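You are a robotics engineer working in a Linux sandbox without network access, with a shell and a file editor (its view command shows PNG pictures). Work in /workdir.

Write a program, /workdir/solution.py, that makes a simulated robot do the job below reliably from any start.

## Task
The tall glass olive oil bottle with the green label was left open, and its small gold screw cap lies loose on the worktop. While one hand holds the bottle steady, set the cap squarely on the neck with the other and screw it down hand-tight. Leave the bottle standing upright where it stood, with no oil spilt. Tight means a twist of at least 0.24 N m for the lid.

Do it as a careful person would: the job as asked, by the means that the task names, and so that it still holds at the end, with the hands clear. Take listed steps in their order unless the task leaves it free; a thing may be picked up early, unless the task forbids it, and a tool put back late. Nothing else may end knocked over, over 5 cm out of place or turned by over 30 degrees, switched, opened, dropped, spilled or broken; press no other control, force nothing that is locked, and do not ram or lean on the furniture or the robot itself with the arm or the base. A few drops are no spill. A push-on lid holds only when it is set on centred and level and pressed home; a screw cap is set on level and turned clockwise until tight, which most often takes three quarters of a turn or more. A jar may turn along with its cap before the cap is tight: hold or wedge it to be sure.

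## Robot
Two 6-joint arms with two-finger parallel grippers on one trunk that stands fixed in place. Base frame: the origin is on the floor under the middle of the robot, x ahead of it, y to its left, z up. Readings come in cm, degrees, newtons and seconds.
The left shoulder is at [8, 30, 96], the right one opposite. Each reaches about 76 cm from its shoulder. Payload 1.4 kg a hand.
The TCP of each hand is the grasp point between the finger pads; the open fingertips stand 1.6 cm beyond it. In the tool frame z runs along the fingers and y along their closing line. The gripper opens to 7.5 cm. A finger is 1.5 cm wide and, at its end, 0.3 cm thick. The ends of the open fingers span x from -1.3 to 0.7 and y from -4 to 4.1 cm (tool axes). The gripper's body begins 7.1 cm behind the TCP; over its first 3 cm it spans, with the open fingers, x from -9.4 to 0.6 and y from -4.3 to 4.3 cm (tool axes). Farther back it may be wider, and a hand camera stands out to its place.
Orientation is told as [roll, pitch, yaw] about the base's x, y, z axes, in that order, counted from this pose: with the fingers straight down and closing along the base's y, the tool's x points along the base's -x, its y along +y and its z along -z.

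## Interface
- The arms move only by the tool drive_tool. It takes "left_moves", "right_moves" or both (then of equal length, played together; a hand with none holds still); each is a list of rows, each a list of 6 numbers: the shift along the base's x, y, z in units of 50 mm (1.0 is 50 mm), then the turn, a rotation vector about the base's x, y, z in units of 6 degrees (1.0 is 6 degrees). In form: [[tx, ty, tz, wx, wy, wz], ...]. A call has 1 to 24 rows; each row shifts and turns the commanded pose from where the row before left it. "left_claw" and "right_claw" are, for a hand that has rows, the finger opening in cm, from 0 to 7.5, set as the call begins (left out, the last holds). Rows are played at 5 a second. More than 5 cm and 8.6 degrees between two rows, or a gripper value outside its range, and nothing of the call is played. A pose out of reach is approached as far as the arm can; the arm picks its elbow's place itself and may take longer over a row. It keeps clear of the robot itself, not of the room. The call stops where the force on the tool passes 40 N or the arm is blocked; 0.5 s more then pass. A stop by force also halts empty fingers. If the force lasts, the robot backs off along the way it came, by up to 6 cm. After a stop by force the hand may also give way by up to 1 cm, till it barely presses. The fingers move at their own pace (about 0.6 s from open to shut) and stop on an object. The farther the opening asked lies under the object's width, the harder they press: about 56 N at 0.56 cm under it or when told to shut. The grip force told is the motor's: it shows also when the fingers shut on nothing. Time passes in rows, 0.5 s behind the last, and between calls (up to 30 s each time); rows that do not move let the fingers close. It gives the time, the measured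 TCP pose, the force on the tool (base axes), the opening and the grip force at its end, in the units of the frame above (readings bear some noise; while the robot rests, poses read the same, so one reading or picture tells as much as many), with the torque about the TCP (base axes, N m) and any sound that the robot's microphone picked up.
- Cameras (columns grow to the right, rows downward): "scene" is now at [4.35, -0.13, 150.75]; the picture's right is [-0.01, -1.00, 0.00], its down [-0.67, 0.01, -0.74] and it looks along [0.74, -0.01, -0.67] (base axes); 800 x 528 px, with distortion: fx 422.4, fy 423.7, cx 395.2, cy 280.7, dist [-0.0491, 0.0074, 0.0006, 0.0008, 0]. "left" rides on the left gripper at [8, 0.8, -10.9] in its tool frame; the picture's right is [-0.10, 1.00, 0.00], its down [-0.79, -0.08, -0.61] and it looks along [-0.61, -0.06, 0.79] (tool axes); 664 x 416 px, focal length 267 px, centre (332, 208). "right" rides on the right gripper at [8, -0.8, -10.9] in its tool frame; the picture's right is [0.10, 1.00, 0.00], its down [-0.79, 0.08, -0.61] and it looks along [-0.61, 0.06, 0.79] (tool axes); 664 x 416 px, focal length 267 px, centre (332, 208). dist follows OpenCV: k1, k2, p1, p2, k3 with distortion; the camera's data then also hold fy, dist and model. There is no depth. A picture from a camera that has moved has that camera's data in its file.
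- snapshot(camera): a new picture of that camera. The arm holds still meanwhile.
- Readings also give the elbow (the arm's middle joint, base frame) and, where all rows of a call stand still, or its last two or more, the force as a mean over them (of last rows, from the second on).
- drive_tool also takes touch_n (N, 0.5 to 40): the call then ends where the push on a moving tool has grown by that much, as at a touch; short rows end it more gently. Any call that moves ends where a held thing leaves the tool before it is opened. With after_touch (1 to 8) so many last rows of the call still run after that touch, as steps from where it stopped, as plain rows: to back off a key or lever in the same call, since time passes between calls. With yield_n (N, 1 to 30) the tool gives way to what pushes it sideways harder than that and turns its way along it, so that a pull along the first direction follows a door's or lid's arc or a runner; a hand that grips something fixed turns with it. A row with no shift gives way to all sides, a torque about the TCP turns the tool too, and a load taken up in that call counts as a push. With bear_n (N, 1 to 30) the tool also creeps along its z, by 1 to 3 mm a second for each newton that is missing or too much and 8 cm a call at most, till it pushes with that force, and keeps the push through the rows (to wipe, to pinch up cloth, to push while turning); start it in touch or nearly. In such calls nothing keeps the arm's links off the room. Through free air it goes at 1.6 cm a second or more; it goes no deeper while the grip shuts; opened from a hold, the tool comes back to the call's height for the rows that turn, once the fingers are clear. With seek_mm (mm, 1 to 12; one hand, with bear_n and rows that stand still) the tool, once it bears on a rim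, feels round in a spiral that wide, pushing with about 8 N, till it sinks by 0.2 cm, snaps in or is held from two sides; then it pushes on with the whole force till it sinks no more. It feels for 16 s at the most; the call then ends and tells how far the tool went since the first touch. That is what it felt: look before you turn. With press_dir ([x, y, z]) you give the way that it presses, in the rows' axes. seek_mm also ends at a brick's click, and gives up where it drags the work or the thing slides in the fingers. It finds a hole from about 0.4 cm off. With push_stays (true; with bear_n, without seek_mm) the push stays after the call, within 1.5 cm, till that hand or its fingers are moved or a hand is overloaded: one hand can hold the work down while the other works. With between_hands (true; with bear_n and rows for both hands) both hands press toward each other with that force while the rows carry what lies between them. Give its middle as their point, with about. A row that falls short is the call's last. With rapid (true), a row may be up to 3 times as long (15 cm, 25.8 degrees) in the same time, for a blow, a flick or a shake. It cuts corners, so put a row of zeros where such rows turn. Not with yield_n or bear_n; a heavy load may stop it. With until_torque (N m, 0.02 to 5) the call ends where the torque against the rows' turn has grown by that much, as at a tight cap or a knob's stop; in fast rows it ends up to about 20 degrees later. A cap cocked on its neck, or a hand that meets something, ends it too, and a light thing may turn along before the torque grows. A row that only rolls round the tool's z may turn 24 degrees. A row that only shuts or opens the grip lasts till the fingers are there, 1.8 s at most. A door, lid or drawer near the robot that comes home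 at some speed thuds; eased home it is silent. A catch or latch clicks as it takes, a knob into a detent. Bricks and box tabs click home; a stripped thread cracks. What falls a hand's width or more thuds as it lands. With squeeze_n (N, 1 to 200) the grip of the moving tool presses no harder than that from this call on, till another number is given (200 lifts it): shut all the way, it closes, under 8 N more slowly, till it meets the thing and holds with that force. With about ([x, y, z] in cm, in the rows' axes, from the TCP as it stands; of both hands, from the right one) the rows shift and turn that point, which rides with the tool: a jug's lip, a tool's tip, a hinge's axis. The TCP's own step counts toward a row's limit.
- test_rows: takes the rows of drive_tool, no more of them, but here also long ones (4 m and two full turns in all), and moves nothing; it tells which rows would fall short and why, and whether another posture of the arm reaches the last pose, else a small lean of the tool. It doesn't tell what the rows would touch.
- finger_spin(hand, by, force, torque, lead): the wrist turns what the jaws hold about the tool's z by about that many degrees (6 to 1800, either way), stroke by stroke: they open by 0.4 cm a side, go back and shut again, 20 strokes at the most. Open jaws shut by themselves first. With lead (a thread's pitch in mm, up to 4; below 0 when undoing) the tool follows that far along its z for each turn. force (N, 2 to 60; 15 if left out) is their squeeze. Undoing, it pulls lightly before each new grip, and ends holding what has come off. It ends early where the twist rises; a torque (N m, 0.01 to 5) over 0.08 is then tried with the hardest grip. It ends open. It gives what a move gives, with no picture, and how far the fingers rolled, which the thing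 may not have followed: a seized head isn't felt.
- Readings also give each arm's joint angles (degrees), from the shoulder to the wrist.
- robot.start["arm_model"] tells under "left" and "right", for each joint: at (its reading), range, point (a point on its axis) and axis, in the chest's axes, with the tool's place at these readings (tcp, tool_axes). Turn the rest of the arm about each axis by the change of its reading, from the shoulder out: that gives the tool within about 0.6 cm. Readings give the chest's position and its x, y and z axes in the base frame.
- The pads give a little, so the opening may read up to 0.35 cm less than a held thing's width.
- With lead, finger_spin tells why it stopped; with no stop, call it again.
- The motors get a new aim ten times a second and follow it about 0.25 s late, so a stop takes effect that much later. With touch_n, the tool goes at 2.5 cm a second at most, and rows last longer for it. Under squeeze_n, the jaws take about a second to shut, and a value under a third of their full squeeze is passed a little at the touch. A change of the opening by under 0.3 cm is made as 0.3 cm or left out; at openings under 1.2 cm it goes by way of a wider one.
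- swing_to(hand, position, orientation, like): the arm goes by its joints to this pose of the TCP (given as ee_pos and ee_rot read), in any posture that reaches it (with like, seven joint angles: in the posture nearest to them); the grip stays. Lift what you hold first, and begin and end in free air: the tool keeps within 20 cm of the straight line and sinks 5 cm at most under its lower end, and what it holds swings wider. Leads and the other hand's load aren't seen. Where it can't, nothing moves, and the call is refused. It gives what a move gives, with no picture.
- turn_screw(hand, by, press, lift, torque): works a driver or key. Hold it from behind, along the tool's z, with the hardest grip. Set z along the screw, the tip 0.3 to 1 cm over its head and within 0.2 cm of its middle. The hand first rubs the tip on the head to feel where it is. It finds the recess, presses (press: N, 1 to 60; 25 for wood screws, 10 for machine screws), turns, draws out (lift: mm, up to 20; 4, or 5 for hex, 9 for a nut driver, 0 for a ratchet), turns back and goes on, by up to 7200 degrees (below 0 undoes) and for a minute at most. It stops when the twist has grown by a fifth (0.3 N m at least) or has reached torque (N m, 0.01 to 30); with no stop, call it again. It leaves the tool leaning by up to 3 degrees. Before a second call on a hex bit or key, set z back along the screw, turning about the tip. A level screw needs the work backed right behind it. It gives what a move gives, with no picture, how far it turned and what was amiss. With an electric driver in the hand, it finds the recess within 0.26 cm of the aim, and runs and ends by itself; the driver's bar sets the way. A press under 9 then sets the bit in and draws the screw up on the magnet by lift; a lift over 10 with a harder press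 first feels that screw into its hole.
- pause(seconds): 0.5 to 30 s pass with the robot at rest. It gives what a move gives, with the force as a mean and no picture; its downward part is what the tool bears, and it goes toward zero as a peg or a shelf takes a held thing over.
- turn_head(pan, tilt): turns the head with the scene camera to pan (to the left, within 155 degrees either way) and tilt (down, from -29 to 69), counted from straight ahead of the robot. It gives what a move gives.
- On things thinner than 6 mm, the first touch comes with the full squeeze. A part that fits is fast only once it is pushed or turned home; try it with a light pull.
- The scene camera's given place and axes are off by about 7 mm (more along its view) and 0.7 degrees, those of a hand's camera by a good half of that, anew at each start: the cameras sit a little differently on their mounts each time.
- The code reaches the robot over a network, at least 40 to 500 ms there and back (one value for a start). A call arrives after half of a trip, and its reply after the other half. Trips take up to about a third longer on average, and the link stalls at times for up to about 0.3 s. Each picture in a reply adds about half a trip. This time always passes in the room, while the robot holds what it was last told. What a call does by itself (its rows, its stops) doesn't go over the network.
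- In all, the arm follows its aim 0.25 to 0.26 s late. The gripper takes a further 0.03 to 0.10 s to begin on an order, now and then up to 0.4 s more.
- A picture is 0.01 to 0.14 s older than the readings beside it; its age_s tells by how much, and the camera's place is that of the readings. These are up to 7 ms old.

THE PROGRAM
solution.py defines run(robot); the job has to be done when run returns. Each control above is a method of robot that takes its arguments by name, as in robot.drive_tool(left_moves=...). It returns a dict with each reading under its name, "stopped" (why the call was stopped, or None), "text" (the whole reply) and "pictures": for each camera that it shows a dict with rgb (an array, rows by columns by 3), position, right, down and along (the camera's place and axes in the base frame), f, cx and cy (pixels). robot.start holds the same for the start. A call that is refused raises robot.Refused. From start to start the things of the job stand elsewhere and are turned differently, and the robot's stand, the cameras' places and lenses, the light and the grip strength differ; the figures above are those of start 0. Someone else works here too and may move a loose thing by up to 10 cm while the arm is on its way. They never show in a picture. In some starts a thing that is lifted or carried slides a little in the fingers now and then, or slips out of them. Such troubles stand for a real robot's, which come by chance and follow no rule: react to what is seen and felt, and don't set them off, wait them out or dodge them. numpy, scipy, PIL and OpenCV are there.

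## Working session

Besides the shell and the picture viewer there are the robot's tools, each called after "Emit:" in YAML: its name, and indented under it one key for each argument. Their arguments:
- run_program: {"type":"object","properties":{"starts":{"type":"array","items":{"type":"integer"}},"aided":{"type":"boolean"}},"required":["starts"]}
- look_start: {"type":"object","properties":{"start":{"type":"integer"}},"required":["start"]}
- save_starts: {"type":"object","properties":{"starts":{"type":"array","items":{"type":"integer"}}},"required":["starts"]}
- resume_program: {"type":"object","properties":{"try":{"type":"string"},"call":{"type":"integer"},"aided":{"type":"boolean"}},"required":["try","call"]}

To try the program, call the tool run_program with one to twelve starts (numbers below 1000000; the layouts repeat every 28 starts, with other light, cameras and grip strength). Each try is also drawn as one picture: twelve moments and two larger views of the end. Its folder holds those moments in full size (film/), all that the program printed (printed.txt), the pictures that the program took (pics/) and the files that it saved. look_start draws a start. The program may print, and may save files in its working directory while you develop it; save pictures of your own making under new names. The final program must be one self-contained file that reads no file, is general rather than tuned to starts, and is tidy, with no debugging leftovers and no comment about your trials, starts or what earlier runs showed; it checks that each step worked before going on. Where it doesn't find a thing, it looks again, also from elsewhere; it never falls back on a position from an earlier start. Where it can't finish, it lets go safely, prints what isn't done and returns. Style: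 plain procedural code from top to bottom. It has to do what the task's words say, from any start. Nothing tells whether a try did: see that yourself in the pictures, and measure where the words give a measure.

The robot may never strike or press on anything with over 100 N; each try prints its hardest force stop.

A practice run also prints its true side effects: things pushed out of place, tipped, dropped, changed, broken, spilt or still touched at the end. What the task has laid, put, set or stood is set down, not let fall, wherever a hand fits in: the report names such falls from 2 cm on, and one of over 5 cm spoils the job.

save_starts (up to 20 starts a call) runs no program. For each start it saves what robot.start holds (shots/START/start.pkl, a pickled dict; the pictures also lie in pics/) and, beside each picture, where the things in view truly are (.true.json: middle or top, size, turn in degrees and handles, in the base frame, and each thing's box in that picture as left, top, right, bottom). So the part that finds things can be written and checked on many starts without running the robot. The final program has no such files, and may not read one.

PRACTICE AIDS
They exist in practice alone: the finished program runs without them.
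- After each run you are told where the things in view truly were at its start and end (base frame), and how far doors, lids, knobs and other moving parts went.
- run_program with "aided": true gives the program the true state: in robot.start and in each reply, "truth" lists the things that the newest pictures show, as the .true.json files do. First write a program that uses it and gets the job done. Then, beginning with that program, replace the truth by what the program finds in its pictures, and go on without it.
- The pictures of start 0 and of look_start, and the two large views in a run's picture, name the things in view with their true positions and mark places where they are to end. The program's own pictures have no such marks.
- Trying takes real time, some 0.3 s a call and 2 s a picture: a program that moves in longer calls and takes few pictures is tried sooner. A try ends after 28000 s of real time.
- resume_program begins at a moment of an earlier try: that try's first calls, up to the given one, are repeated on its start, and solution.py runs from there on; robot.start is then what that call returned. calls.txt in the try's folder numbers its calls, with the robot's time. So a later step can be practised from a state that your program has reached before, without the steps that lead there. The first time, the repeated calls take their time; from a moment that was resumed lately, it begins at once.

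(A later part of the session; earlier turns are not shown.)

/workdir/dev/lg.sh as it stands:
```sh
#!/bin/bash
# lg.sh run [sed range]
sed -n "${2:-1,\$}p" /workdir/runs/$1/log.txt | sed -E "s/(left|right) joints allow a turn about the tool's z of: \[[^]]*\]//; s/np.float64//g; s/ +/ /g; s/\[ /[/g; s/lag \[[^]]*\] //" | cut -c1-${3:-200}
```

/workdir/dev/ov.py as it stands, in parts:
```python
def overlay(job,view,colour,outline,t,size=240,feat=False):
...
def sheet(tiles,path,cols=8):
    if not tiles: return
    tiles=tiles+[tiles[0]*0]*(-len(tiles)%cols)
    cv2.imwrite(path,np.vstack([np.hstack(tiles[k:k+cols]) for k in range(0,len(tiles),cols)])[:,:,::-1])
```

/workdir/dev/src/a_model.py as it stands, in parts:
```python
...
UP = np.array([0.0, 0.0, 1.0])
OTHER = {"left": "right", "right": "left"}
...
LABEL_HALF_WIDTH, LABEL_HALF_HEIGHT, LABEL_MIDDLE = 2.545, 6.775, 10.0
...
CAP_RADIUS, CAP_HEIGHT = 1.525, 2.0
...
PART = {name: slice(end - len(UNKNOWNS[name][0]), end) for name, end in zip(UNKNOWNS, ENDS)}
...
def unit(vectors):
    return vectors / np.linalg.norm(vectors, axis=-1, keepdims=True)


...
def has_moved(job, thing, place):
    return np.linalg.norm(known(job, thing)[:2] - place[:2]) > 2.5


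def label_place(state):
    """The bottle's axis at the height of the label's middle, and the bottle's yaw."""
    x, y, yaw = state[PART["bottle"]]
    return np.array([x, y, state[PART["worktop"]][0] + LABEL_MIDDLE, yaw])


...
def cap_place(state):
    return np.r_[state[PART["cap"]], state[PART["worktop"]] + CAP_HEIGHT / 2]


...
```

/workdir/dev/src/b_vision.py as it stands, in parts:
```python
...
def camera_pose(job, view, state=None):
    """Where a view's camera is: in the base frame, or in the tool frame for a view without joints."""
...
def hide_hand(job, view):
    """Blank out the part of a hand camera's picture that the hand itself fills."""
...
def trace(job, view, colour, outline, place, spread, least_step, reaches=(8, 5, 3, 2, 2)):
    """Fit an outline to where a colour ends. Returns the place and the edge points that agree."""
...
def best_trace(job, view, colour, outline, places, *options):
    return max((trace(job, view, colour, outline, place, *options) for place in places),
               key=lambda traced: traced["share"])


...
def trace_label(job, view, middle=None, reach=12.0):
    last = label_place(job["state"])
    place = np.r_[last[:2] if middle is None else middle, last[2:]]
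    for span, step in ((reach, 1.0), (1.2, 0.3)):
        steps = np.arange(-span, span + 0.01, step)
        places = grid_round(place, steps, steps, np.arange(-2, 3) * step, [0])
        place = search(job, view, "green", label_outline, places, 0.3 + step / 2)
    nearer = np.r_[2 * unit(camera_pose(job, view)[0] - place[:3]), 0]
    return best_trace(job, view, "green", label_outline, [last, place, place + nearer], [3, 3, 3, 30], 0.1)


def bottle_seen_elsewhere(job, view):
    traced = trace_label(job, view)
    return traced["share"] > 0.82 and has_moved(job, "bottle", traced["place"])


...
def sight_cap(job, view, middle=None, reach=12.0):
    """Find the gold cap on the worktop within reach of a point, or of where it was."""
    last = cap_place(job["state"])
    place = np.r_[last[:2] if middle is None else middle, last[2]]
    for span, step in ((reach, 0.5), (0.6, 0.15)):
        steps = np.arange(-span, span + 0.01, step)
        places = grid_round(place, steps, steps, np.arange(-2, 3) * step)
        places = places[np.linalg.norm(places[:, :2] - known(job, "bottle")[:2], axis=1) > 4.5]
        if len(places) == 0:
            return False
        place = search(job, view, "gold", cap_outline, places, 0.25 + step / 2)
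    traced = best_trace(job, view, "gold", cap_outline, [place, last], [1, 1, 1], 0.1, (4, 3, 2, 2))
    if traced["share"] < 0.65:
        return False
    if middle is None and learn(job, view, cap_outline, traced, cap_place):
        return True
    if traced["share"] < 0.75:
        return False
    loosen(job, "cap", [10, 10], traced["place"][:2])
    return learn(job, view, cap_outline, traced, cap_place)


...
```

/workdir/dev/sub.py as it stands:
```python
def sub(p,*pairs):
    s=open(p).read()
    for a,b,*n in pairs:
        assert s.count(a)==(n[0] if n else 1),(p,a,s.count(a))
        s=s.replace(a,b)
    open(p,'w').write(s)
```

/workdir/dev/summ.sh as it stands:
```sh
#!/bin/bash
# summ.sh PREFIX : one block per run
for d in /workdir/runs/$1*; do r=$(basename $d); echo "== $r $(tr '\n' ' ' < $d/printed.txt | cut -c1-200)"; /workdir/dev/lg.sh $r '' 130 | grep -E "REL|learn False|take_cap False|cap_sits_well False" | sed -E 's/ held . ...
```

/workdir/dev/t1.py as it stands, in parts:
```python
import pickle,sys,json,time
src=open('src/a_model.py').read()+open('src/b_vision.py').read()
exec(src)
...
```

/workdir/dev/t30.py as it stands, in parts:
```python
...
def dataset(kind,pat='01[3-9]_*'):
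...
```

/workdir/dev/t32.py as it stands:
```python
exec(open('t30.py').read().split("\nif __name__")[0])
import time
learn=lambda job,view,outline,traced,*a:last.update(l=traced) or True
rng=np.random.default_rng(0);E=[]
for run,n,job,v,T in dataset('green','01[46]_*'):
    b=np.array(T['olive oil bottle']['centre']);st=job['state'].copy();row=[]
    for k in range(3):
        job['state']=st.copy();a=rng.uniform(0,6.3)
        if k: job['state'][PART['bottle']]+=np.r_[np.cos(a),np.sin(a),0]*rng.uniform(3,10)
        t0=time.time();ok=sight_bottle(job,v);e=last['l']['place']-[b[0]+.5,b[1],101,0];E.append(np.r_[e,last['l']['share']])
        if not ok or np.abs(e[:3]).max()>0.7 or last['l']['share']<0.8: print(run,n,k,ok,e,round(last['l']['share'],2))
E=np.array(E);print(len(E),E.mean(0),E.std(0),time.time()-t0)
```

Emit:
run_program:
  starts: [112,113,115,116,117,118,119,120,121,122,123,102]
  aided: true

```text
start 112: the program ran to its end; ended at 302 s after 109 calls; force stops 0; side effects: none; picture: runs/017_start112/film.png
truly, at the start (base frame, cm): olive oil bottle middle [67.0, 10.0, 105.4], turned -90.0 degrees; oven temperature dial middle [60.2, 63.0, 81.8], turned to 0.0 degrees (shut 0.0, open 260.0); lid middle [70.0, -4.0, 92.0], turned -90.0 degrees; crockery cupboard door middle [64.4, -27.2, 51.4], turned to 0.0 degrees (shut 0.0, open 108.0)
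truly, at the end (base frame, cm): olive oil bottle middle [66.9, 10.0, 105.4], turned -91.0 degrees; lid middle [66.9, 10.0, 119.2], turned 23.0 degrees
truly, parts that move: oven temperature dial turns from 0 (shut) to 260 (open) degrees: 0 at the start, 0 to 0 on the way, 0 at the end; crockery cupboard door turns from 0 (shut) to 108 (open) degrees: 0 at the start, 0 to 0 on the way, 0 at the end; top tool unit drawer slides from 0 (shut) to 475 (open) mm: 0 at the start, 0 to 0 on the way, 0 at the end; kitchen scale tare button slides from 0 (shut) to 2 (open) mm: -0 at the start, -0 to -0 on the way, -0 at the end; second tool unit drawer slides from 0 (shut) to 475 (open) mm: 0 at the start, 0 to 0 on the way, 0 at the end; spray button slides from 0 (shut) to 3 (open) mm: -0 at the start, -0 to -0 on the way, -0 at the end
The cap was turned by 270 degrees, up to a twist of 0.43 N m.

start 113: the program ran to its end; ended at 369 s after 140 calls; force stops 0; side effects: none; picture: runs/017_start113/film.png
truly, at the start (base frame, cm): olive oil bottle middle [57.0, -5.0, 105.4], turned -90.0 degrees; oven temperature dial middle [50.2, 48.0, 81.8], turned to 0.0 degrees (shut 0.0, open 260.0); lid middle [60.0, -19.0, 92.0], turned -90.0 degrees; top tool unit drawer middle [74.2, 9.9, 78.6], slid to 0.0 (shut 0.0, open 47.5); crockery cupboard door middle [54.4, -42.2, 51.4], turned to 0.0 degrees (shut 0.0, open 108.0)
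truly, at the end (base frame, cm): olive oil bottle middle [57.2, -5.2, 105.4], turned -90.0 degrees; oven temperature dial middle [50.2, 48.0, 81.8], turned to 0.0 degrees (shut 0.0, open 260.0); lid middle [57.2, -5.2, 119.1], turned 6.0 degrees
truly, parts that move: oven temperature dial turns from 0 (shut) to 260 (open) degrees: 0 at the start, 0 to 0 on the way, 0 at the end; top tool unit drawer slides from 0 (shut) to 475 (open) mm: 0 at the start, 0 to 0 on the way, 0 at the end; crockery cupboard door turns from 0 (shut) to 108 (open) degrees: 0 at the start, 0 to 0 on the way, 0 at the end; kitchen scale tare button slides from 0 (shut) to 2 (open) mm: -0 at the start, -0 to -0 on the way, -0 at the end; second tool unit drawer slides from 0 (shut) to 475 (open) mm: 0 at the start, 0 to 0 on the way, 0 at the end; spray button slides from 0 (shut) to 3 (open) mm: -0 at the start, -0 to -0 on the way, -0 at the end
The cap was turned by 278 degrees, up to a twist of 0.49 N m.

start 115: the program ran to its end; ended at 295 s after 111 calls; force stops 0; side effects: none; picture: runs/017_start115/film.png
truly, at the start (base frame, cm): olive oil bottle middle [67.0, 5.0, 105.4], turned -90.0 degrees; oven temperature dial middle [60.2, 58.0, 81.8], turned to 0.0 degrees (shut 0.0, open 260.0); lid middle [70.0, -9.0, 92.0], turned -90.0 degrees; crockery cupboard door middle [64.4, -32.2, 51.4], turned to 0.0 degrees (shut 0.0, open 108.0)
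truly, at the end (base frame, cm): olive oil bottle middle [67.1, 5.0, 105.4], turned -90.0 degrees; lid middle [67.1, 5.0, 119.1], turned 18.0 degrees
truly, parts that move: oven temperature dial turns from 0 (shut) to 260 (open) degrees: 0 at the start, 0 to 0 on the way, 0 at the end; crockery cupboard door turns from 0 (shut) to 108 (open) degrees: 0 at the start, 0 to 0 on the way, 0 at the end; top tool unit drawer slides from 0 (shut) to 475 (open) mm: 0 at the start, 0 to 0 on the way, 0 at the end; kitchen scale tare button slides from 0 (shut) to 2 (open) mm: -0 at the start, -0 to -0 on the way, -0 at the end; second tool unit drawer slides from 0 (shut) to 475 (open) mm: 0 at the start, 0 to 0 on the way, 0 at the end; spray button slides from 0 (shut) to 3 (open) mm: -0 at the start, -0 to -0 on the way, -0 at the end
The cap was turned by 306 degrees, up to a twist of 0.38 N m.

start 116: the program ran to its end; ended at 256 s after 98 calls; force stops 0; side effects: none; picture: runs/017_start116/film.png
truly, at the start (base frame, cm): olive oil bottle middle [62.0, 5.0, 105.4], turned -90.0 degrees; oven temperature dial middle [55.2, 58.0, 81.8], turned to 0.0 degrees (shut 0.0, open 260.0); lid middle [65.0, -9.0, 92.0], turned -90.0 degrees; crockery cupboard door middle [59.4, -32.2, 51.4], turned to 0.0 degrees (shut 0.0, open 108.0); top tool unit drawer middle [79.2, 19.9, 78.6], slid to 0.0 (shut 0.0, open 47.5)
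truly, at the end (base frame, cm): olive oil bottle middle [62.1, 5.1, 105.4], turned -90.0 degrees; lid middle [62.1, 5.1, 119.2], turned 20.0 degrees; oven temperature dial middle [55.2, 58.0, 81.8], turned to 0.0 degrees (shut 0.0, open 260.0)
truly, parts that move: oven temperature dial turns from 0 (shut) to 260 (open) degrees: 0 at the start, 0 to 0 on the way, 0 at the end; crockery cupboard door turns from 0 (shut) to 108 (open) degrees: 0 at the start, 0 to 0 on the way, 0 at the end; top tool unit drawer slides from 0 (shut) to 475 (open) mm: 0 at the start, 0 to 0 on the way, 0 at the end; kitchen scale tare button slides from 0 (shut) to 2 (open) mm: -0 at the start, -0 to -0 on the way, -0 at the end; second tool unit drawer slides from 0 (shut) to 475 (open) mm: 0 at the start, 0 to 0 on the way, 0 at the end; spray button slides from 0 (shut) to 3 (open) mm: -0 at the start, -0 to -0 on the way, -0 at the end
The cap was turned by 269 degrees, up to a twist of 0.38 N m.

start 117: the program ran to its end; ended at 300 s after 115 calls; force stops 0; side effects: none; picture: runs/017_start117/film.png
truly, at the start (base frame, cm): olive oil bottle middle [67.0, 5.0, 105.4], turned -90.0 degrees; oven temperature dial middle [60.2, 58.0, 81.8], turned to 0.0 degrees (shut 0.0, open 260.0); lid middle [70.0, -9.0, 92.0], turned -90.0 degrees; crockery cupboard door middle [64.4, -32.2, 51.4], turned to 0.0 degrees (shut 0.0, open 108.0)
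truly, at the end (base frame, cm): olive oil bottle middle [67.1, 5.0, 105.4], turned -90.0 degrees; lid middle [67.1, 5.0, 119.2], turned 4.0 degrees; oven temperature dial middle [60.2, 58.0, 81.8], turned to 0.0 degrees (shut 0.0, open 260.0)
truly, parts that move: oven temperature dial turns from 0 (shut) to 260 (open) degrees: 0 at the start, 0 to 0 on the way, 0 at the end; crockery cupboard door turns from 0 (shut) to 108 (open) degrees: 0 at the start, 0 to 0 on the way, 0 at the end; top tool unit drawer slides from 0 (shut) to 475 (open) mm: 0 at the start, 0 to 0 on the way, 0 at the end; kitchen scale tare button slides from 0 (shut) to 2 (open) mm: -0 at the start, -0 to -0 on the way, -0 at the end; second tool unit drawer slides from 0 (shut) to 475 (open) mm: 0 at the start, 0 to 0 on the way, 0 at the end; spray button slides from 0 (shut) to 3 (open) mm: -0 at the start, -0 to -0 on the way, -0 at the end
The cap was turned by 269 degrees, up to a twist of 0.37 N m.

start 118: the program ran to its end; ended at 265 s after 102 calls; force stops 0; side effects: none; picture: runs/017_start118/film.png
truly, at the start (base frame, cm): olive oil bottle middle [62.0, 0.0, 105.4], turned -90.0 degrees; oven temperature dial middle [55.2, 53.0, 81.8], turned to 0.0 degrees (shut 0.0, open 260.0); lid middle [65.0, -14.0, 92.0], turned -90.0 degrees; crockery cupboard door middle [59.4, -37.2, 51.4], turned to 0.0 degrees (shut 0.0, open 108.0); top tool unit drawer middle [79.2, 14.9, 78.6], slid to 0.0 (shut 0.0, open 47.5)
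truly, at the end (base frame, cm): olive oil bottle middle [62.2, -0.1, 105.4], turned -91.0 degrees; oven temperature dial middle [55.2, 53.0, 81.8], turned to 0.0 degrees (shut 0.0, open 260.0); lid middle [62.2, -0.1, 119.1], turned 13.0 degrees
truly, parts that move: oven temperature dial turns from 0 (shut) to 260 (open) degrees: 0 at the start, 0 to 0 on the way, 0 at the end; crockery cupboard door turns from 0 (shut) to 108 (open) degrees: 0 at the start, 0 to 0 on the way, 0 at the end; top tool unit drawer slides from 0 (shut) to 475 (open) mm: 0 at the start, 0 to 0 on the way, 0 at the end; kitchen scale tare button slides from 0 (shut) to 2 (open) mm: -0 at the start, -0 to -0 on the way, -0 at the end; second tool unit drawer slides from 0 (shut) to 475 (open) mm: 0 at the start, 0 to 0 on the way, 0 at the end; spray button slides from 0 (shut) to 3 (open) mm: -0 at the start, -0 to -0 on the way, -0 at the end
The cap was turned by 279 degrees, up to a twist of 0.47 N m.

start 119: the program ran to its end; ended at 283 s after 109 calls; force stops 0; side effects: none; picture: runs/017_start119/film.png
truly, at the start (base frame, cm): olive oil bottle middle [62.0, 0.0, 105.4], turned -90.0 degrees; oven temperature dial middle [55.2, 53.0, 81.8], turned to 0.0 degrees (shut 0.0, open 260.0); lid middle [65.0, -14.0, 92.0], turned -90.0 degrees; crockery cupboard door middle [59.4, -37.2, 51.4], turned to 0.0 degrees (shut 0.0, open 108.0); top tool unit drawer middle [79.2, 14.9, 78.6], slid to 0.0 (shut 0.0, open 47.5)
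truly, at the end (base frame, cm): olive oil bottle middle [62.3, -0.1, 105.4], turned -90.0 degrees; oven temperature dial middle [55.2, 53.0, 81.8], turned to 0.0 degrees (shut 0.0, open 260.0); lid middle [62.3, -0.1, 119.1], turned 3.0 degrees
truly, parts that move: oven temperature dial turns from 0 (shut) to 260 (open) degrees: 0 at the start, 0 to 0 on the way, 0 at the end; crockery cupboard door turns from 0 (shut) to 108 (open) degrees: 0 at the start, 0 to 0 on the way, 0 at the end; top tool unit drawer slides from 0 (shut) to 475 (open) mm: 0 at the start, 0 to 0 on the way, 0 at the end; kitchen scale tare button slides from 0 (shut) to 2 (open) mm: -0 at the start, -0 to -0 on the way, -0 at the end; second tool unit drawer slides from 0 (shut) to 475 (open) mm: 0 at the start, 0 to 0 on the way, 0 at the end; spray button slides from 0 (shut) to 3 (open) mm: -0 at the start, -0 to -0 on the way, -0 at the end
The cap was turned by 279 degrees, up to a twist of 0.64 N m.

start 120: the program ran to its end; ended at 269 s after 95 calls; force stops 0; side effects: none; picture: runs/017_start120/film.png
truly, at the start (base frame, cm): olive oil bottle middle [62.0, 10.0, 105.4], turned -90.0 degrees; lid middle [65.0, -4.0, 92.0], turned -90.0 degrees; oven temperature dial middle [55.2, 63.0, 81.8], turned to 0.0 degrees (shut 0.0, open 260.0); top tool unit drawer middle [79.2, 24.9, 78.6], slid to 0.0 (shut 0.0, open 47.5); crockery cupboard door middle [59.4, -27.2, 51.4], turned to 0.0 degrees (shut 0.0, open 108.0)
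truly, at the end (base frame, cm): olive oil bottle middle [61.9, 10.0, 105.4], turned -90.0 degrees; lid middle [61.9, 10.0, 119.1], turned 5.0 degrees
truly, parts that move: oven temperature dial turns from 0 (shut) to 260 (open) degrees: 0 at the start, 0 to 0 on the way, 0 at the end; top tool unit drawer slides from 0 (shut) to 475 (open) mm: 0 at the start, 0 to 0 on the way, 0 at the end; crockery cupboard door turns from 0 (shut) to 108 (open) degrees: 0 at the start, 0 to 0 on the way, 0 at the end; kitchen scale tare button slides from 0 (shut) to 2 (open) mm: -0 at the start, -0 to -0 on the way, -0 at the end; second tool unit drawer slides from 0 (shut) to 475 (open) mm: 0 at the start, 0 to 0 on the way, 0 at the end; spray button slides from 0 (shut) to 3 (open) mm: -0 at the start, -0 to -0 on the way, -0 at the end
The cap was turned by 278 degrees, up to a twist of 0.50 N m.

start 121: the program ran to its end; ended at 421 s after 148 calls; force stops 0; side effects: none; picture: runs/017_start121/film.png
truly, at the start (base frame, cm): olive oil bottle middle [57.0, 0.0, 105.4], turned -90.0 degrees; oven temperature dial middle [50.2, 53.0, 81.8], turned to 0.0 degrees (shut 0.0, open 260.0); lid middle [60.0, -14.0, 92.0], turned -90.0 degrees; top tool unit drawer middle [74.2, 14.9, 78.6], slid to 0.0 (shut 0.0, open 47.5); crockery cupboard door middle [54.4, -37.2, 51.4], turned to 0.0 degrees (shut 0.0, open 108.0); second tool unit drawer middle [74.2, 14.9, 64.1], slid to 0.0 (shut 0.0, open 47.5)
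truly, at the end (base frame, cm): olive oil bottle middle [57.2, -0.3, 105.4], turned -90.0 degrees; oven temperature dial middle [50.2, 53.0, 81.8], turned to 0.0 degrees (shut 0.0, open 260.0); lid middle [57.2, -0.3, 119.1], turned 4.0 degrees
truly, parts that move: oven temperature dial turns from 0 (shut) to 260 (open) degrees: 0 at the start, 0 to 0 on the way, 0 at the end; top tool unit drawer slides from 0 (shut) to 475 (open) mm: 0 at the start, 0 to 0 on the way, 0 at the end; crockery cupboard door turns from 0 (shut) to 108 (open) degrees: 0 at the start, 0 to 0 on the way, 0 at the end; second tool unit drawer slides from 0 (shut) to 475 (open) mm: 0 at the start, 0 to 0 on the way, 0 at the end; kitchen scale tare button slides from 0 (shut) to 2 (open) mm: -0 at the start, -0 to -0 on the way, -0 at the end; spray button slides from 0 (shut) to 3 (open) mm: -0 at the start, -0 to -0 on the way, -0 at the end
The cap was turned by 278 degrees, up to a twist of 0.47 N m.

start 122: the program ran to its end; ended at 394 s after 143 calls; force stops 0; side effects: none; picture: runs/017_start122/film.png
truly, at the start (base frame, cm): olive oil bottle middle [67.0, -5.0, 105.4], turned -90.0 degrees; oven temperature dial middle [60.2, 48.0, 81.8], turned to 0.0 degrees (shut 0.0, open 260.0); lid middle [70.0, -19.0, 92.0], turned -90.0 degrees
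truly, at the end (base frame, cm): olive oil bottle middle [67.2, -5.0, 105.4], turned -90.0 degrees; oven temperature dial middle [60.2, 48.0, 81.8], turned to 0.0 degrees (shut 0.0, open 260.0); lid middle [67.2, -5.0, 119.1], turned 4.0 degrees
truly, parts that move: oven temperature dial turns from 0 (shut) to 260 (open) degrees: 0 at the start, 0 to 0 on the way, 0 at the end; top tool unit drawer slides from 0 (shut) to 475 (open) mm: 0 at the start, 0 to 0 on the way, 0 at the end; kitchen scale tare button slides from 0 (shut) to 2 (open) mm: -0 at the start, -0 to -0 on the way, -0 at the end; second tool unit drawer slides from 0 (shut) to 475 (open) mm: 0 at the start, 0 to 0 on the way, 0 at the end; spray button slides from 0 (shut) to 3 (open) mm: -0 at the start, -0 to -0 on the way, -0 at the end
The cap was turned by 279 degrees, up to a twist of 0.47 N m.

start 123: the program ran to its end; ended at 261 s after 92 calls; force stops 0; side effects: none; picture: runs/017_start123/film.png
truly, at the start (base frame, cm): olive oil bottle middle [62.0, 5.0, 105.4], turned -90.0 degrees; oven temperature dial middle [55.2, 58.0, 81.8], turned to 0.0 degrees (shut 0.0, open 260.0); lid middle [65.0, -9.0, 92.0], turned -90.0 degrees; crockery cupboard door middle [59.4, -32.2, 51.4], turned to 0.0 degrees (shut 0.0, open 108.0); top tool unit drawer middle [79.2, 19.9, 78.6], slid to 0.0 (shut 0.0, open 47.5)
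truly, at the end (base frame, cm): olive oil bottle middle [62.1, 5.0, 105.4], turned -90.0 degrees; lid middle [62.1, 5.0, 119.1], turned 14.0 degrees; oven temperature dial middle [55.2, 58.0, 81.8], turned to 0.0 degrees (shut 0.0, open 260.0)
truly, parts that move: oven temperature dial turns from 0 (shut) to 260 (open) degrees: 0 at the start, 0 to 0 on the way, 0 at the end; crockery cupboard door turns from 0 (shut) to 108 (open) degrees: 0 at the start, 0 to 0 on the way, 0 at the end; top tool unit drawer slides from 0 (shut) to 475 (open) mm: 0 at the start, 0 to 0 on the way, 0 at the end; second tool unit drawer slides from 0 (shut) to 475 (open) mm: 0 at the start, 0 to 0 on the way, 0 at the end; spray button slides from 0 (shut) to 3 (open) mm: -0 at the start, -0 to -0 on the way, -0 at the end
The cap was turned by 278 degrees, up to a twist of 0.40 N m.

start 102: the program ran to its end; ended at 388 s after 154 calls; force stops 0; side effects: none; picture: runs/017_start102/film.png
truly, at the start (base frame, cm): olive oil bottle middle [67.0, 0.0, 105.4], turned -90.0 degrees; oven temperature dial middle [60.2, 53.0, 81.8], turned to 0.0 degrees (shut 0.0, open 260.0); lid middle [70.0, -14.0, 92.0], turned -90.0 degrees
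truly, at the end (base frame, cm): olive oil bottle middle [67.0, -0.1, 105.4], turned -90.0 degrees; oven temperature dial middle [60.2, 53.0, 81.8], turned to 0.0 degrees (shut 0.0, open 260.0); lid middle [67.0, -0.1, 119.1], turned 15.0 degrees
truly, parts that move: oven temperature dial turns from 0 (shut) to 260 (open) degrees: 0 at the start, 0 to 0 on the way, 0 at the end; top tool unit drawer slides from 0 (shut) to 475 (open) mm: 0 at the start, 0 to 0 on the way, 0 at the end; kitchen scale tare button slides from 0 (shut) to 2 (open) mm: -0 at the start, -0 to -0 on the way, -0 at the end; second tool unit drawer slides from 0 (shut) to 475 (open) mm: 0 at the start, 0 to 0 on the way, 0 at the end; spray button slides from 0 (shut) to 3 (open) mm: -0 at the start, -0 to -0 on the way, -0 at the end
The cap was turned by 278 degrees, up to a twist of 0.42 N m.
```

```bash
cd /workdir; dev/summ.sh 017_ | sed 's/ REL//g; s/The cap was turned by//'; for s in 113 121 122 102; do echo $s; grep -E "plan_capper|plan_fetch|take_cap|set_on|cap_sits" runs/017_start$s/log.txt | sed 's/np.float64//g' | cut -c1-60 | tr '\n' ';' | tr -s ' '; echo; done
```

```text
== 017_start102  278 degrees, up to a twist of 0.42 N m. 
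 take_cap False; take_cap False; True est [-0.05 -0.21 1.75] true [0.09 -0.27 1.5 ]; True est [-0.18 0.05 -0.03] true [0.09 -0.05 -0.3 ]; True est [-0.04 0.02 -0.03] true [0.09 -0.05 -0.3 ]; True est [-0.35 0.15 -0.45] true [0. 0. -0.6];
== 017_start112  270 degrees, up to a twist of 0.43 N m. 
 True est [0.12 0.02 1.12] true [0.32 0.01 1. ]; True est [-0.14 0.01 -0.3 ] true [0.03 -0.1 -0.3 ]; True est [-0.04 -0. -0.29] true [0.03 -0.1 -0.3 ]; True est [-0.19 0.04 -0.75] true [-0.07 -0.07 -0.6 ];
== 017_start113  278 degrees, up to a twist of 0.49 N m. 
 take_cap False; take_cap False; take_cap False; True est [-0.04 -0.04 1.69] true [0.09 -0.04 1.6 ]; True est [-0.23 -0.02 -0.28] true [-0.1 0.02 -0.3 ]; True est [-0.07 -0. -0.24] true [-0.1 0.02 -0.3 ]; True est [-0.18 0.17 -0.48] true [-0.16 0.16 -0.6 ];
== 017_start115  306 degrees, up to a twist of 0.38 N m. 
 True est [0.03 0.03 1.63] true [0. 0. 1.4]; True est [0.12 0.06 -0.25] true [0. 0. -0.3]; True est [0.04 0.04 -0.26] true [0. 0. -0.3]; True est [-0.22 0.22 -0.57] true [0. 0. -0.6];
== 017_start116  269 degrees, up to a twist of 0.38 N m. 
 True est [-0.07 0. 1.58] true [-0.04 0.09 1.5 ]; True est [-0.11 -0.04 -0.39] true [-0.09 -0.05 -0.3 ]; True est [-0.03 -0.03 -0.37] true [-0.09 -0.05 -0.3 ]; True est [0.35 0.2 -0.73] true [0.19 0.07 -0.6 ];
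== 017_start117  269 degrees, up to a twist of 0.37 N m. 
 take_cap False; True est [0.04 -0.06 1.66] true [0.13 -0.05 1.7 ]; True est [-0.09 0.06 -0.47] true [0. 0. -0.4]; True est [-0.03 0.04 -0.46] true [0. 0. -0.4]; True est [-0.08 0.24 -0.73] true [0.04 0.14 -0.6 ];
== 017_start118  279 degrees, up to a twist of 0.47 N m. 
 True est [0.06 0.08 1.61] true [0.18 0.13 1.5 ]; True est [0.05 -0.05 -0.3 ] true [0.09 -0.05 -0.3 ]; True est [0.01 -0.03 -0.3 ] true [0.09 -0.05 -0.3 ]; True est [-0.31 0.11 -0.54] true [-0.09 0.04 -0.6 ];
== 017_start119  279 degrees, up to a twist of 0.64 N m. 
 True est [0.1 -0.02 1.57] true [0.36 0.04 1.4 ]; True est [-0.05 -0.04 -0.22] true [0.12 0.07 -0.3 ]; True est [-0.01 -0.02 -0.22] true [0.12 0.07 -0.3 ]; True est [-0.02 0.11 -0.47] true [-0.05 0.13 -0.6 ];
== 017_start120  278 degrees, up to a twist of 0.50 N m. 
 True est [-0.07 0.01 1.62] true [-0.09 -0.03 1.4 ]; True est [0.06 0.02 -0.17] true [0. 0. -0.3]; True est [0.02 0.01 -0.18] true [0. 0. -0.3]; True est [-0.61 0.19 -0.61] true [-0.27 0.09 -0.6 ];
== 017_start121  278 degrees, up to a twist of 0.47 N m. 
 take_cap False; take_cap False; take_cap False; take_cap False; True est [-0.01 0.01 1.63] true [0.09 -0.05 1.5 ]; True est [0. 0.01 -0.32] true [0. 0. -0.4]; True est [-0. 0. -0.32] true [0. 0. -0.4]; True est [-0.19 0.03 -0.52] true [-0.18 0.08 -0.6 ];
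== 017_start122  279 degrees, up to a twist of 0.47 N m. 
 take_cap False; take_cap False; True est [-0.08 -0.01 1.55] true [0.04 0.09 1.2 ]; True est [-0.16 -0.07 -0.1 ] true [0. 0. -0.4]; True est [-0.04 -0.03 -0.08] true [0. 0. -0.4]; True est [0.41 0.17 -0.58] true [0.24 0.21 -0.6 ];
== 017_start123  278 degrees, up to a twist of 0.40 N m. 
 True est [0.02 -0.01 1.52] true [-0.22 0.01 1.4 ]; True est [0.08 -0.01 -0.16] true [-0.05 0.09 -0.2 ]; True est [0.02 -0. -0.17] true [-0.05 0.09 -0.2 ]; True est [-0.1 0.18 -0.66] true [-0.14 0.04 -0.6 ];
113
 plan_capper () ('right', 3); plan_fetch ('right',) ('right', ((11.444357829928062), 40; take_cap True; plan_capper () ('right', 3); take_cap False; plan_capper () ('right', 3); take_cap False; plan_capper () ('right', 3); take_cap False; plan_capper () ('right', 3); take_cap True; cap_sits_well True; cap_sits_well True; set_on True;
121
 plan_capper () ('right', 3); plan_fetch ('right',) ('right', ((16.29240748165707), 40,; take_cap True; plan_capper () ('right', 3); take_cap False; plan_capper () ('right', 3); take_cap False; plan_capper () ('right', 3); take_cap False; plan_capper () ('right', 3); take_cap False; plan_capper () ('right', 3); take_cap True; cap_sits_well True; cap_sits_well True; set_on True;
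122
 plan_capper () ('right', -6); plan_fetch ('right',) ('right', ((9.541726823798557), 35,; take_cap True; plan_capper () ('right', -6); take_cap False; plan_capper () ('right', -6); take_cap False; plan_capper () ('right', -6); take_cap True; cap_sits_well True; cap_sits_well True; set_on True;
102
 plan_capper () ('right', -9); plan_fetch ('right',) ('right', ((13.86730100751078), 35,; take_cap True; plan_capper () ('right', -9); take_cap False; plan_capper () ('right', -9); take_cap False; plan_capper () ('right', -9); take_cap True; cap_sits_well True; cap_sits_well True; set_on True;
```

```bash
cd /workdir; for s in 113 121 122 102 117; do echo == $s; dev/lg.sh 017_start$s '' 110 | grep -E "look|trace (green|gold)|take_cap" | awk '/look/{b=""}{b=b"\n"$0}/take_cap False/{if(n++<2)print b}' | cut -c1-100 | grep -v '^$'; done
```

```text
== 113
#37 look right True oli[57.0, -5.0, 105.4] y-90 t0 lid[54.3, -19.9, 92.0] y-90 t0
 trace green 0.98 [57.35 -5.01 100.95 -0.15]
 trace green 0.98 [57.35 -5.01 100.95 -0.16]
 trace green 0.98 [57.34 -5.02 100.96 -0.2 ]
 trace gold 0.79 [57.53 -19.63 90.77]
 trace gold 0.93 [54.31 -19.85 92.17]
 take_cap False
#51 look right True oli[57.0, -5.0, 105.4] y-90 t0 lid[54.3, -19.9, 92.0] y-90 t0
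 trace green 1.0 [57.32 -5.1 100.9 -0.11]
 trace green 1.0 [57.32 -5.1 100.9 -0.13]
 trace green 1.0 [57.32 -5.1 100.9 -0.16]
 trace gold 0.71 [57.52 -19.71 90.79]
 trace gold 1.0 [54.3 -19.91 92.17]
 take_cap False
== 121
#32 look right True oli[57.0, 0.0, 105.4] y-90 t0 lid[54.0, -15.0, 92.0] y-90 t0
 trace green 0.97 [57.66 -0.12 100.86 -0.45]
 trace green 0.97 [57.66 -0.13 100.86 -0.47]
 trace green 0.97 [57.66 -0.13 100.86 -0.48]
 trace gold 0.77 [56.7 -14.63 90.96]
 trace gold 0.97 [54.13 -15.01 92.13]
 take_cap False
#44 look right True oli[57.0, 0.0, 105.4] y-90 t0 lid[54.0, -15.0, 92.0] y-90 t0
 trace green 0.95 [57.64 -0.29 100.79 -1.02]
 trace green 0.95 [57.64 -0.3 100.79 -1.02]
 trace green 0.95 [57.64 -0.3 100.79 -1.04]
 trace gold 0.77 [56.78 -14.72 90.95]
 trace gold 0.97 [54.19 -15.07 92.12]
 take_cap False
== 122
#35 look right True oli[67.0, -5.0, 105.4] y-90 t0 lid[64.1, -20.0, 92.0] y-90 t0
 trace green 1.0 [67.44 -5.06 100.84 0.39]
 trace green 1.0 [67.44 -5.07 100.84 0.24]
 trace green 1.0 [67.44 -5.06 100.84 0.33]
 trace gold 1.0 [65.1 -20.06 91.8 ]
 trace gold 1.0 [64.56 -20.04 92.03]
 take_cap False
#49 look right True oli[67.0, -5.0, 105.4] y-90 t0 lid[64.1, -20.0, 92.0] y-90 t0
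 trace green 0.98 [67.44 -4.98 100.93 0.39]
 trace green 0.98 [67.43 -4.98 100.93 0.37]
 trace green 0.98 [67.43 -4.98 100.93 0.35]
 trace gold 1.0 [64.84 -20.03 91.92]
 trace gold 1.0 [64.55 -20.01 92.05]
 take_cap False
== 102
#38 look right True oli[67.0, 0.0, 105.4] y-90 t0 lid[64.6, -15.1, 92.0] y-89 t0
 trace green 1.0 [67.49 0.06 101.01 -0.79]
 trace green 1.0 [67.49 0.06 101.01 -0.8 ]
 trace green 1.0 [67.49 0.06 101.01 -0.81]
 trace gold 0.82 [67.33 -14.85 91.03]
 trace gold 0.97 [64.88 -14.99 92.07]
 take_cap False
#52 look right True oli[67.0, 0.0, 105.4] y-90 t0 lid[64.6, -15.1, 92.0] y-89 t0
 trace green 0.98 [67.49 -0.02 100.91 -0.76]
 trace green 0.98 [67.49 -0.02 100.91 -0.76]
 trace green 0.98 [67.48 -0.03 100.91 -0.78]
 trace gold 0.79 [68.17 -14.85 90.66]
 trace gold 0.83 [64.94 -15.02 92.08]
 take_cap False
== 117
#38 look right True oli[67.0, 5.0, 105.4] y-90 t0 lid[64.2, -10.0, 92.0] y-89 t0
 trace green 0.98 [67.58 4.73 101.01 -1.12]
 trace green 0.98 [67.58 4.73 101.01 -1.13]
 trace green 0.98 [67.58 4.73 101.02 -1.15]
 trace gold 0.74 [67.78 -9.62 90.67]
 trace gold 0.83 [64.4 -10.07 92.23]
 take_cap False
```

```bash
cd /workdir; for s in 113 121 122 102 117; do echo == $s; dev/lg.sh 017_start$s '' 110 | awk '/plan_capper/{k++} k==2' | grep -E "look|trace (green|gold)|learn" | head -14 | awk '/look/{n++} n<=2' | cut -c1-100; done
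```

```text
== 113
#26 look right True oli[57.0, -5.0, 105.4] y-90 t0 lid[54.3, -19.9, 92.0] y-90 t0
 trace green 0.95 [57.16 -5.18 100.99 -0.52]
 trace green 0.7 [65.07 3.64 99.52 21.49]
 trace green 0.69 [65.04 3.6 99.52 21.33]
 trace gold 0.97 [54.44 -19.87 92.06]
 trace gold 1.0 [54.41 -19.88 92.07]
 learn True -> [54.49 -19.87 91.97]
#28 look right None oli[57.0, -5.0, 105.4] y-90 t0 lid[54.3, -19.9, 92.0] y-90 t0
 trace green 0.78 [57.46 -5.01 100.97 -0.74]
 trace green 0.84 [64.15 3.78 101.04 17.63]
 trace green 0.89 [63.89 4.13 101.03 23.93]
== 121
#23 look right True oli[57.0, 0.0, 105.4] y-90 t0 lid[54.0, -15.0, 92.0] y-90 t0
 trace green 0.83 [57.66 -0. 100.87 -0.13]
 trace green 0.97 [61.72 5.17 100.08 12.13]
 trace green 0.97 [61.68 5.12 100.08 11.99]
#25 look scene True oli[57.0, 0.0, 105.4] y-90 t0 lid[54.0, -15.0, 92.0] y-90 t0
 trace green 0.82 [57.93 -1.16 100.93 -1.03]
 trace green 0.82 [57.91 -1.17 100.94 -1.08]
 trace green 0.8 [57.8 -1.18 101.04 -1.15]
 learn True -> [57.93 -1.16 100.94 -1.03]
 trace gold 1.0 [55.56 -16.39 91.3 ]
 trace gold 1.0 [54.51 -16.09 92.54]
 learn True -> [55.56 -16.39 91.94]
== 122
#24 look right True oli[67.0, -5.0, 105.4] y-90 t0 lid[64.1, -20.0, 92.0] y-90 t0
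 trace green 0.94 [67.29 -5.24 101.02 -0.63]
 trace green 0.71 [75.48 3.74 99.68 24.06]
 trace green 0.69 [75.33 3.37 99.73 20.75]
 trace gold 1.0 [64.52 -20.03 92.04]
 trace gold 1.0 [64.52 -20.03 92.03]
 learn True -> [64.53 -20.03 92. ]
#26 look right None oli[67.0, -5.0, 105.4] y-90 t0 lid[64.1, -20.0, 92.0] y-90 t0
 trace green 0.81 [67.49 -4.94 100.97 -0.64]
 trace green 0.91 [73.91 4.31 101.17 24.69]
 trace green 0.91 [73.88 4.25 101.17 24.45]
== 102
#29 look right True oli[67.0, 0.0, 105.4] y-90 t0 lid[64.6, -15.1, 92.0] y-89 t0
 trace green 0.94 [67.38 -0.26 100.94 -1.14]
 trace green 0.95 [71.65 5.09 100.14 12.52]
 trace green 0.95 [71.64 5.07 100.14 12.46]
#31 look scene True oli[67.0, 0.0, 105.4] y-90 t0 lid[64.6, -15.1, 92.0] y-89 t0
 trace green 0.95 [68.28 -1.12 98.76 -0.1 ]
 trace green 0.95 [68.17 -1. 98.91 -0.04]
 trace green 0.95 [67.7 -0.49 99.59 0.36]
 learn True -> [68.28 -1.12 100.91 -0.1 ]
 trace gold 1.0 [64.68 -15.02 91.96]
 trace gold 1.0 [64.78 -15.16 91.79]
 learn True -> [64.68 -15.02 91.91]
== 117
#24 look left None oli[67.0, 5.0, 105.4] y-90 t0 lid[64.2, -10.0, 92.0] y-89 t0
 trace green 0.72 [67.45 5.08 101.06 1.99]
 trace green 0.63 [73.81 5.5 99.67 2.43]
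 trace green 0.23 [70.53 4.25 98.62 -0.85]
 trace gold 0.36 [68.01 -12.54 90.62]
 trace gold 1.0 [64.54 -10.07 92.19]
 learn True -> [64.56 -10.11 92.05]
#27 look left None oli[67.0, 5.0, 105.4] y-90 t0 lid[64.2, -10.0, 92.0] y-89 t0
 trace green 0.0 [67.61 4.87 101.05 -0.69]
 trace green 0.0 [78.51 0.87 103.65 -0.69]
 trace green 0.03 [76.5 0.73 103.14 -0.42]
 trace gold 0.61 [65.87 -10.82 91.94]
 trace gold 0.53 [64.74 -10.14 91.91]
```

```bash
cd /workdir/dev; python3 - <<'E'
from sub import sub
sub('src/b_vision.py',('''    nearer = np.r_[2 * unit(camera_pose(job, view)[0] - place[:3]), 0]
    return best_trace(job, view, "green", label_outline, [last, place, place + nearer], [3, 3, 3, 30], 0.1)
''','''    # The label's lower part can pass for a whole label farther off, so nearer fits are tried and preferred.
    eye = camera_pose(job, view)[0]
    nearer = np.r_[eye - place[:3] + LABEL_HALF_HEIGHT * UP, 0]
    traces = [trace(job, view, "green", label_outline, guess, [3, 3, 3, 30], 0.1)
              for guess in (last, place, place + 0.07 * nearer, place + 0.25 * nearer)]
    return max(traces, key=lambda traced: traced["good"].sum() / np.linalg.norm(traced["place"][:3] - eye))
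'''))
E
cat > t36.py <<'E'
exec(open('t30.py').read().split("\nif __name__")[0])
rng=np.random.default_rng(0);E=[];bad=0
for run,n,job,v,T in dataset('green','017_*'):
    job['reply']={s+'_grip_width':7.5 for s in OTHER};job[v['name']]['joints']=v['joints'];hide_hand(job,v)
    b=np.array(T['olive oil bottle']['centre']);st=job['state'].copy();row=[]
    for k in range(2):
        job['state']=st.copy();a=rng.uniform(0,6.3)
        if k: job['state'][PART['bottle']]+=np.r_[np.cos(a),np.sin(a),0]*rng.uniform(3,10)
        t=trace_label(job,v);e=t['place']-[b[0]+.5,b[1],101,0];E.append(np.r_[e,t['share']])
        if np.abs(e[:3]).max()>0.8 and t['share']>0.6: print(run[-3:],n,k,e.round(1),round(t['share'],2),end=' | ')
E=np.array(E);ok=np.abs(E[:,:3]).max(1)<0.8;print('\n',len(E),ok.sum(),np.percentile(E[ok,4],[0,5,25,50]))
E
python3 t36.py; python3 t32.py; python3 - <<'E'
exec(open('t30.py').read().split("\nif __name__")[0])
tiles=[];S=[]
for run,n,job,v,T in dataset('gold','01[67]_*'):
    t=trace(job,v,'gold',cap_outline,cap_place(job['state']),[1,1,1],0.1,(4,3,2,2));ok=sight_cap(job,v);t=last['t'];S.append(t['share'])
    if t['share']<0.8: print(run,n,ok,round(t['share'],2));tiles+=[overlay(job,v,'gold',cap_outline,t),overlay(job,v,'gold',cap_outline,t,feat=True)]
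sheet(tiles[:16],'/tmp/m.png');print(len(S))
E
```

```text
102 #43 1 [ 3.4  4.9 -0.1  9.6] 0.97 | 112 #27 1 [4.8 1.9 1.3 1.1] 0.64 | 113 #28 1 [ 1.   1.4 -0.   2.5] 0.81 | 113 #42 1 [ 3.3  4.5 -0.  10.3] 0.92 | 113 #54 1 [ 4.   4.9 -0.9 14.4] 0.95 | 113 #56 1 [ 0.9  1.2 -0.   2. ] 0.81 | 113 #68 1 [ 4.2  4.4 -0.8  7.9] 0.95 | 113 #70 1 [ 0.7  0.8 -0.   1.3] 0.75 | 115 #13 1 [ 5.5 10.  -0.4 13.8] 0.62 | 115 #30 1 [ 3.4 -0.2 -0.9  0.4] 0.65 | 117 #24 1 [ 5.8  0.4 -1.2  1.1] 0.63 | 118 #29 1 [ 4.   4.5 -0.6  5.8] 0.87 | 118 #31 1 [3.  4.6 0.1 8.8] 0.94 | 119 #26 1 [ 3.9  4.8 -0.8  5.6] 0.88 | 119 #28 0 [ 0.4  0.8 -0.   0.5] 0.75 | 119 #28 1 [-1.7 -2.3 -0.1 -5.1] 0.67 | 120 #28 1 [ 2.5  0.8 -1.5 -0.6] 0.63 | 121 #13 1 [ 2.   4.3 -0.6  5.7] 0.67 | 121 #23 0 [-1.6 -2.2  0.2 -4.6] 0.78 | 121 #23 1 [-2.  -2.7  0.3 -5.8] 0.78 | 121 #35 0 [-1.7 -2.4  0.2 -5.2] 0.81 | 121 #47 0 [-2.  -2.7  0.2 -5.7] 0.78 | 121 #47 1 [-1.9 -2.6  0.2 -5.6] 0.78 | 121 #59 0 [-1.8 -2.4  0.1 -4.9] 0.78 | 121 #59 1 [-1.8 -2.4  0.1 -5. ] 0.78 | 121 #71 0 [-3.1 -4.   0.4 -8.1] 0.72 | 121 #71 1 [-1.9 -2.6  0.2 -5.4] 0.78 | 121 #73 1 [-0.3 -0.9 -0.2 -2.3] 0.61 | 122 #26 0 [ 0.9  1.3 -0.   2.1] 0.86 | 122 #26 1 [3.2 4.4 0.1 1.4] 0.84 | 122 #40 0 [ 3.3  4.7  0.1 10.4] 0.97 | 122 #40 1 [ 3.3  4.6  0.1 10.3] 0.97 | 122 #52 1 [ 4.2  4.8 -0.8 15.2] 0.89 | 122 #54 0 [ 3.3  4.7  0.  10.4] 0.95 | 122 #54 1 [ 3.3  4.7  0.  10.4] 0.95 | 123 #24 1 [ 3.9 -0.4 -0.8  0.6] 0.63 | 
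 278 234 [0.   0.75 0.93 0.97]
016_start111 #10 2 True [ 1.5   1.79 -0.03  3.68] 0.75
213 [ 0.02  0.04  0.06 -0.22  0.96] [0.23 0.24 0.16 0.93 0.05] 0.11221170425415039
016_start104 #8 True 0.69
016_start109 #8 True 0.74
017_start115 #32 True 0.75
017_start117 #27 False 0.61
017_start117 #38 True 0.79
017_start117 #44 True 0.72
017_start122 #54 True 0.75
180
```

View /tmp/m.png

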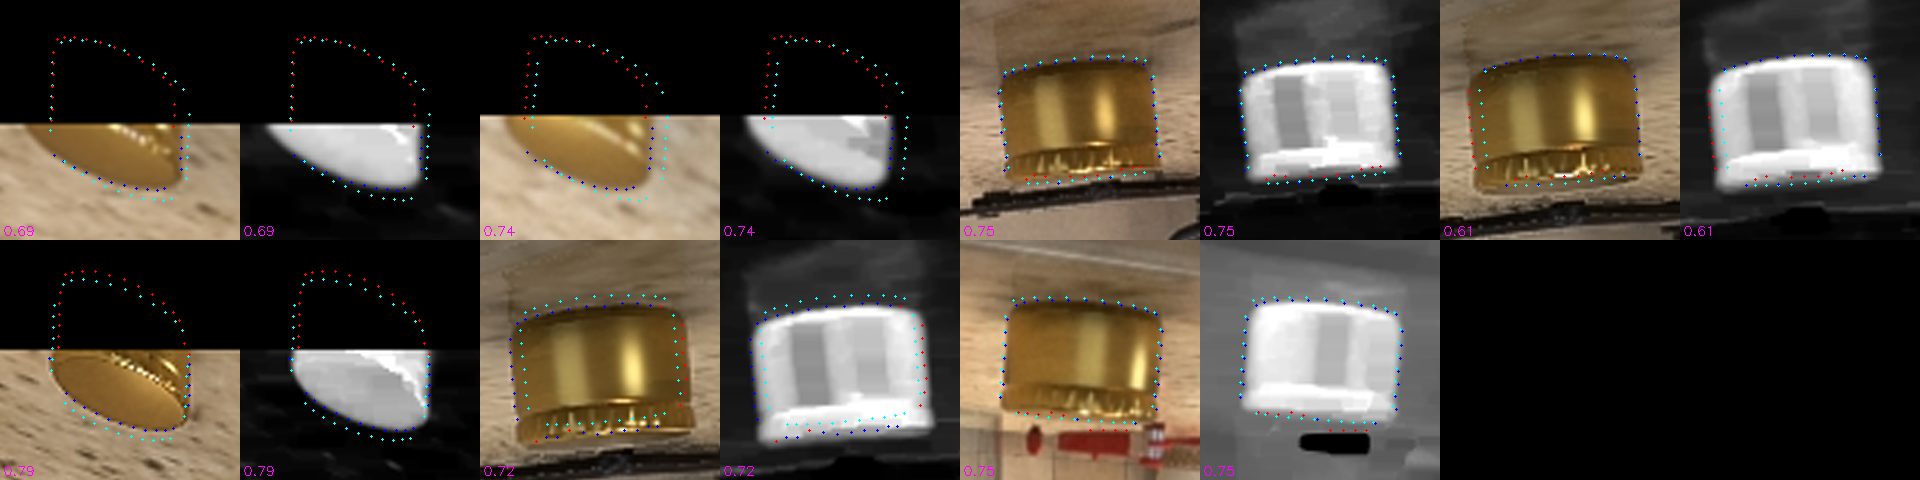

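```bash
cd /workdir/dev; python3 - <<'E'
from sub import sub
sub('src/b_vision.py',('''    traced = trace_label(job, view)
    return traced["share"] > 0.82 and has_moved(job, "bottle", traced["place"])
''','''    in_place = trace(job, view, "green", label_outline, label_place(job["state"]), [0.5, 0.5, 0.5, 3], 0.1)
    anywhere = trace_label(job, view)
    return in_place["share"] < 0.5 and anywhere["share"] > 0.75 and has_moved(job, "bottle", anywhere["place"])
'''),
('''    traced = best_trace(job, view, "gold", cap_outline, [place, last], [1, 1, 1], 0.1, (4, 3, 2, 2))
''','''    radius = view["lens"][0, 0] * CAP_RADIUS / np.linalg.norm(place - camera_pose(job, view)[0])
    traced = best_trace(job, view, "gold", cap_outline, [place, last], [1, 1, 1], 0.1, (max(radius // 4, 4), 4, 3, 2, 2))
'''))
E
cat > t37.py <<'E'
exec(open('t30.py').read().split("\nif __name__")[0])
rng=np.random.default_rng(0);C=[];S=[]
for run,n,job,v,T in dataset('gold','01[67]_*'):
    job['reply']={s+'_grip_width':7.5 for s in OTHER};job[v['name']]['joints']=v['joints'];hide_hand(job,v)
    st=job['state'].copy();P=job['covariance'].copy();near=np.linalg.norm(camera_pose(job,v)[0]-cap_place(st))<22
    if near and run[:3]=='017':
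        a=bottle_seen_elsewhere(job,v);x=rng.uniform(0,6.3);job['state'][PART['bottle']]+=np.r_[np.cos(x),np.sin(x),0]*rng.uniform(3,10)
        C.append((a,bottle_seen_elsewhere(job,v)))
    job['state']=st.copy();ok=sight_cap(job,v);t=last['t'];S.append(t['share']);e=t['place']-T['lid']['centre'] if 'lid' in T else 0
    job['covariance']=P
    if t['share']<0.8 or near and np.abs(e).max()>0.8: print(run,n,ok,round(t['share'],2),e)
print(len(C),np.sum(C,axis=0),np.mean(S))
E
python3 t37.py
```

```text
016_start104 #8 True 0.69 [ 4.28  0.65 -1.36]
016_start104 #30 True 0.78 [0.25 0.07 0.06]
016_start109 #8 True 0.74 [ 2.47  1.03 -0.91]
017_start115 #32 True 0.72 [-0.06 -0.16  0.03]
017_start117 #44 True 0.75 [ 1.94 -1.35 -0.17]
017_start122 #54 True 0.75 [ 0.16 -0.04  0.02]
53 [ 0 34] 0.972067901234568
```

```bash
cd /workdir; dev/lg.sh 017_start117 '' 130 | sed -n '/^#4[0-9] /,/^#49 /p' | grep -v "trace green" | sed -E 's/F \[[^]]*\] T \[[^]]*\]//' | head -24; cd dev; python3 - <<'E'
exec(open('t30.py').read().split("\nif __name__")[0])
tiles=[]
_t=trace
def trace(job,v,c,o,p,*a):
    t=_t(job,v,c,o,p,*a);print(p,t['place'],round(t['share'],2));tiles.extend([overlay(job,v,'gold',cap_outline,dict(t,place=p)),overlay(job,v,'gold',cap_outline,t),overlay(job,v,'gold',cap_outline,t,feat=True)]);return t
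for run,n,job,v,T in dataset('gold','017_start117'):
    if n=='#44': sight_cap(job,v)
sheet(tiles,'/tmp/m.png',6)
E
```

```text
#40 t108.2 l n22 p [58.68 -5.99 98.89] a [-34.4 30.5 -0.4]  w 7.49 
#41 look left None oli[67.0, 5.0, 105.4] y-90 t0 lid[64.2, -10.0, 92.0] y-89 t0
 trace gold 1.0 [64.59 -10.13 92.1 ]
 trace gold 1.0 [64.59 -10.12 92.1 ]
 learn True -> [64.6 -10.11 92.07]
#42 t111.6 l n10 p [62.56 -8.7 95.86] a [-34.2 29.8 -0.3]  w 7.49 
#43 t114.2 l n10 p [62.45 -8.63 95.33] a [-34.2 30.5 -0.3]  w 7.49 
#44 look left None oli[67.0, 5.0, 105.4] y-90 t0 lid[64.2, -10.0, 92.0] y-89 t0
 trace gold 0.72 [66.15 -11.36 91.83]
 trace gold 0.72 [64.81 -10.14 92.23]
 learn True -> [64.78 -10.32 92.14]
#46 t121.9 l n28 p [62.78 -9.14 92.93] a [-34.5 -5.2 -0.5]  w 7.49 
#47 t124.9 l n12 p [64.49 -10.12 92.44] a [-34.4 -5.5 -0.3]  w 7.49 
#48 t127.4 l n9 p [64.64 -10.18 92.56] a [-34.4 -5.8 -0. ]  w 7.49 
 settled 0.08 [0.06 -0.01 -0.05] [0.12 0.2 0.01]
#49 t131.4 l n6 p [64.71 -10.14 92.51] a [-34. -5.9 0.3]  w 3.12 {'left_claw': 0.0, 'squeeze_n': 
[ 66.   -11.16  91.87] [ 66.14 -11.35  91.83] 0.75
[ 64.6  -10.11  92.07] [ 64.79 -10.13  92.24] 0.75
```

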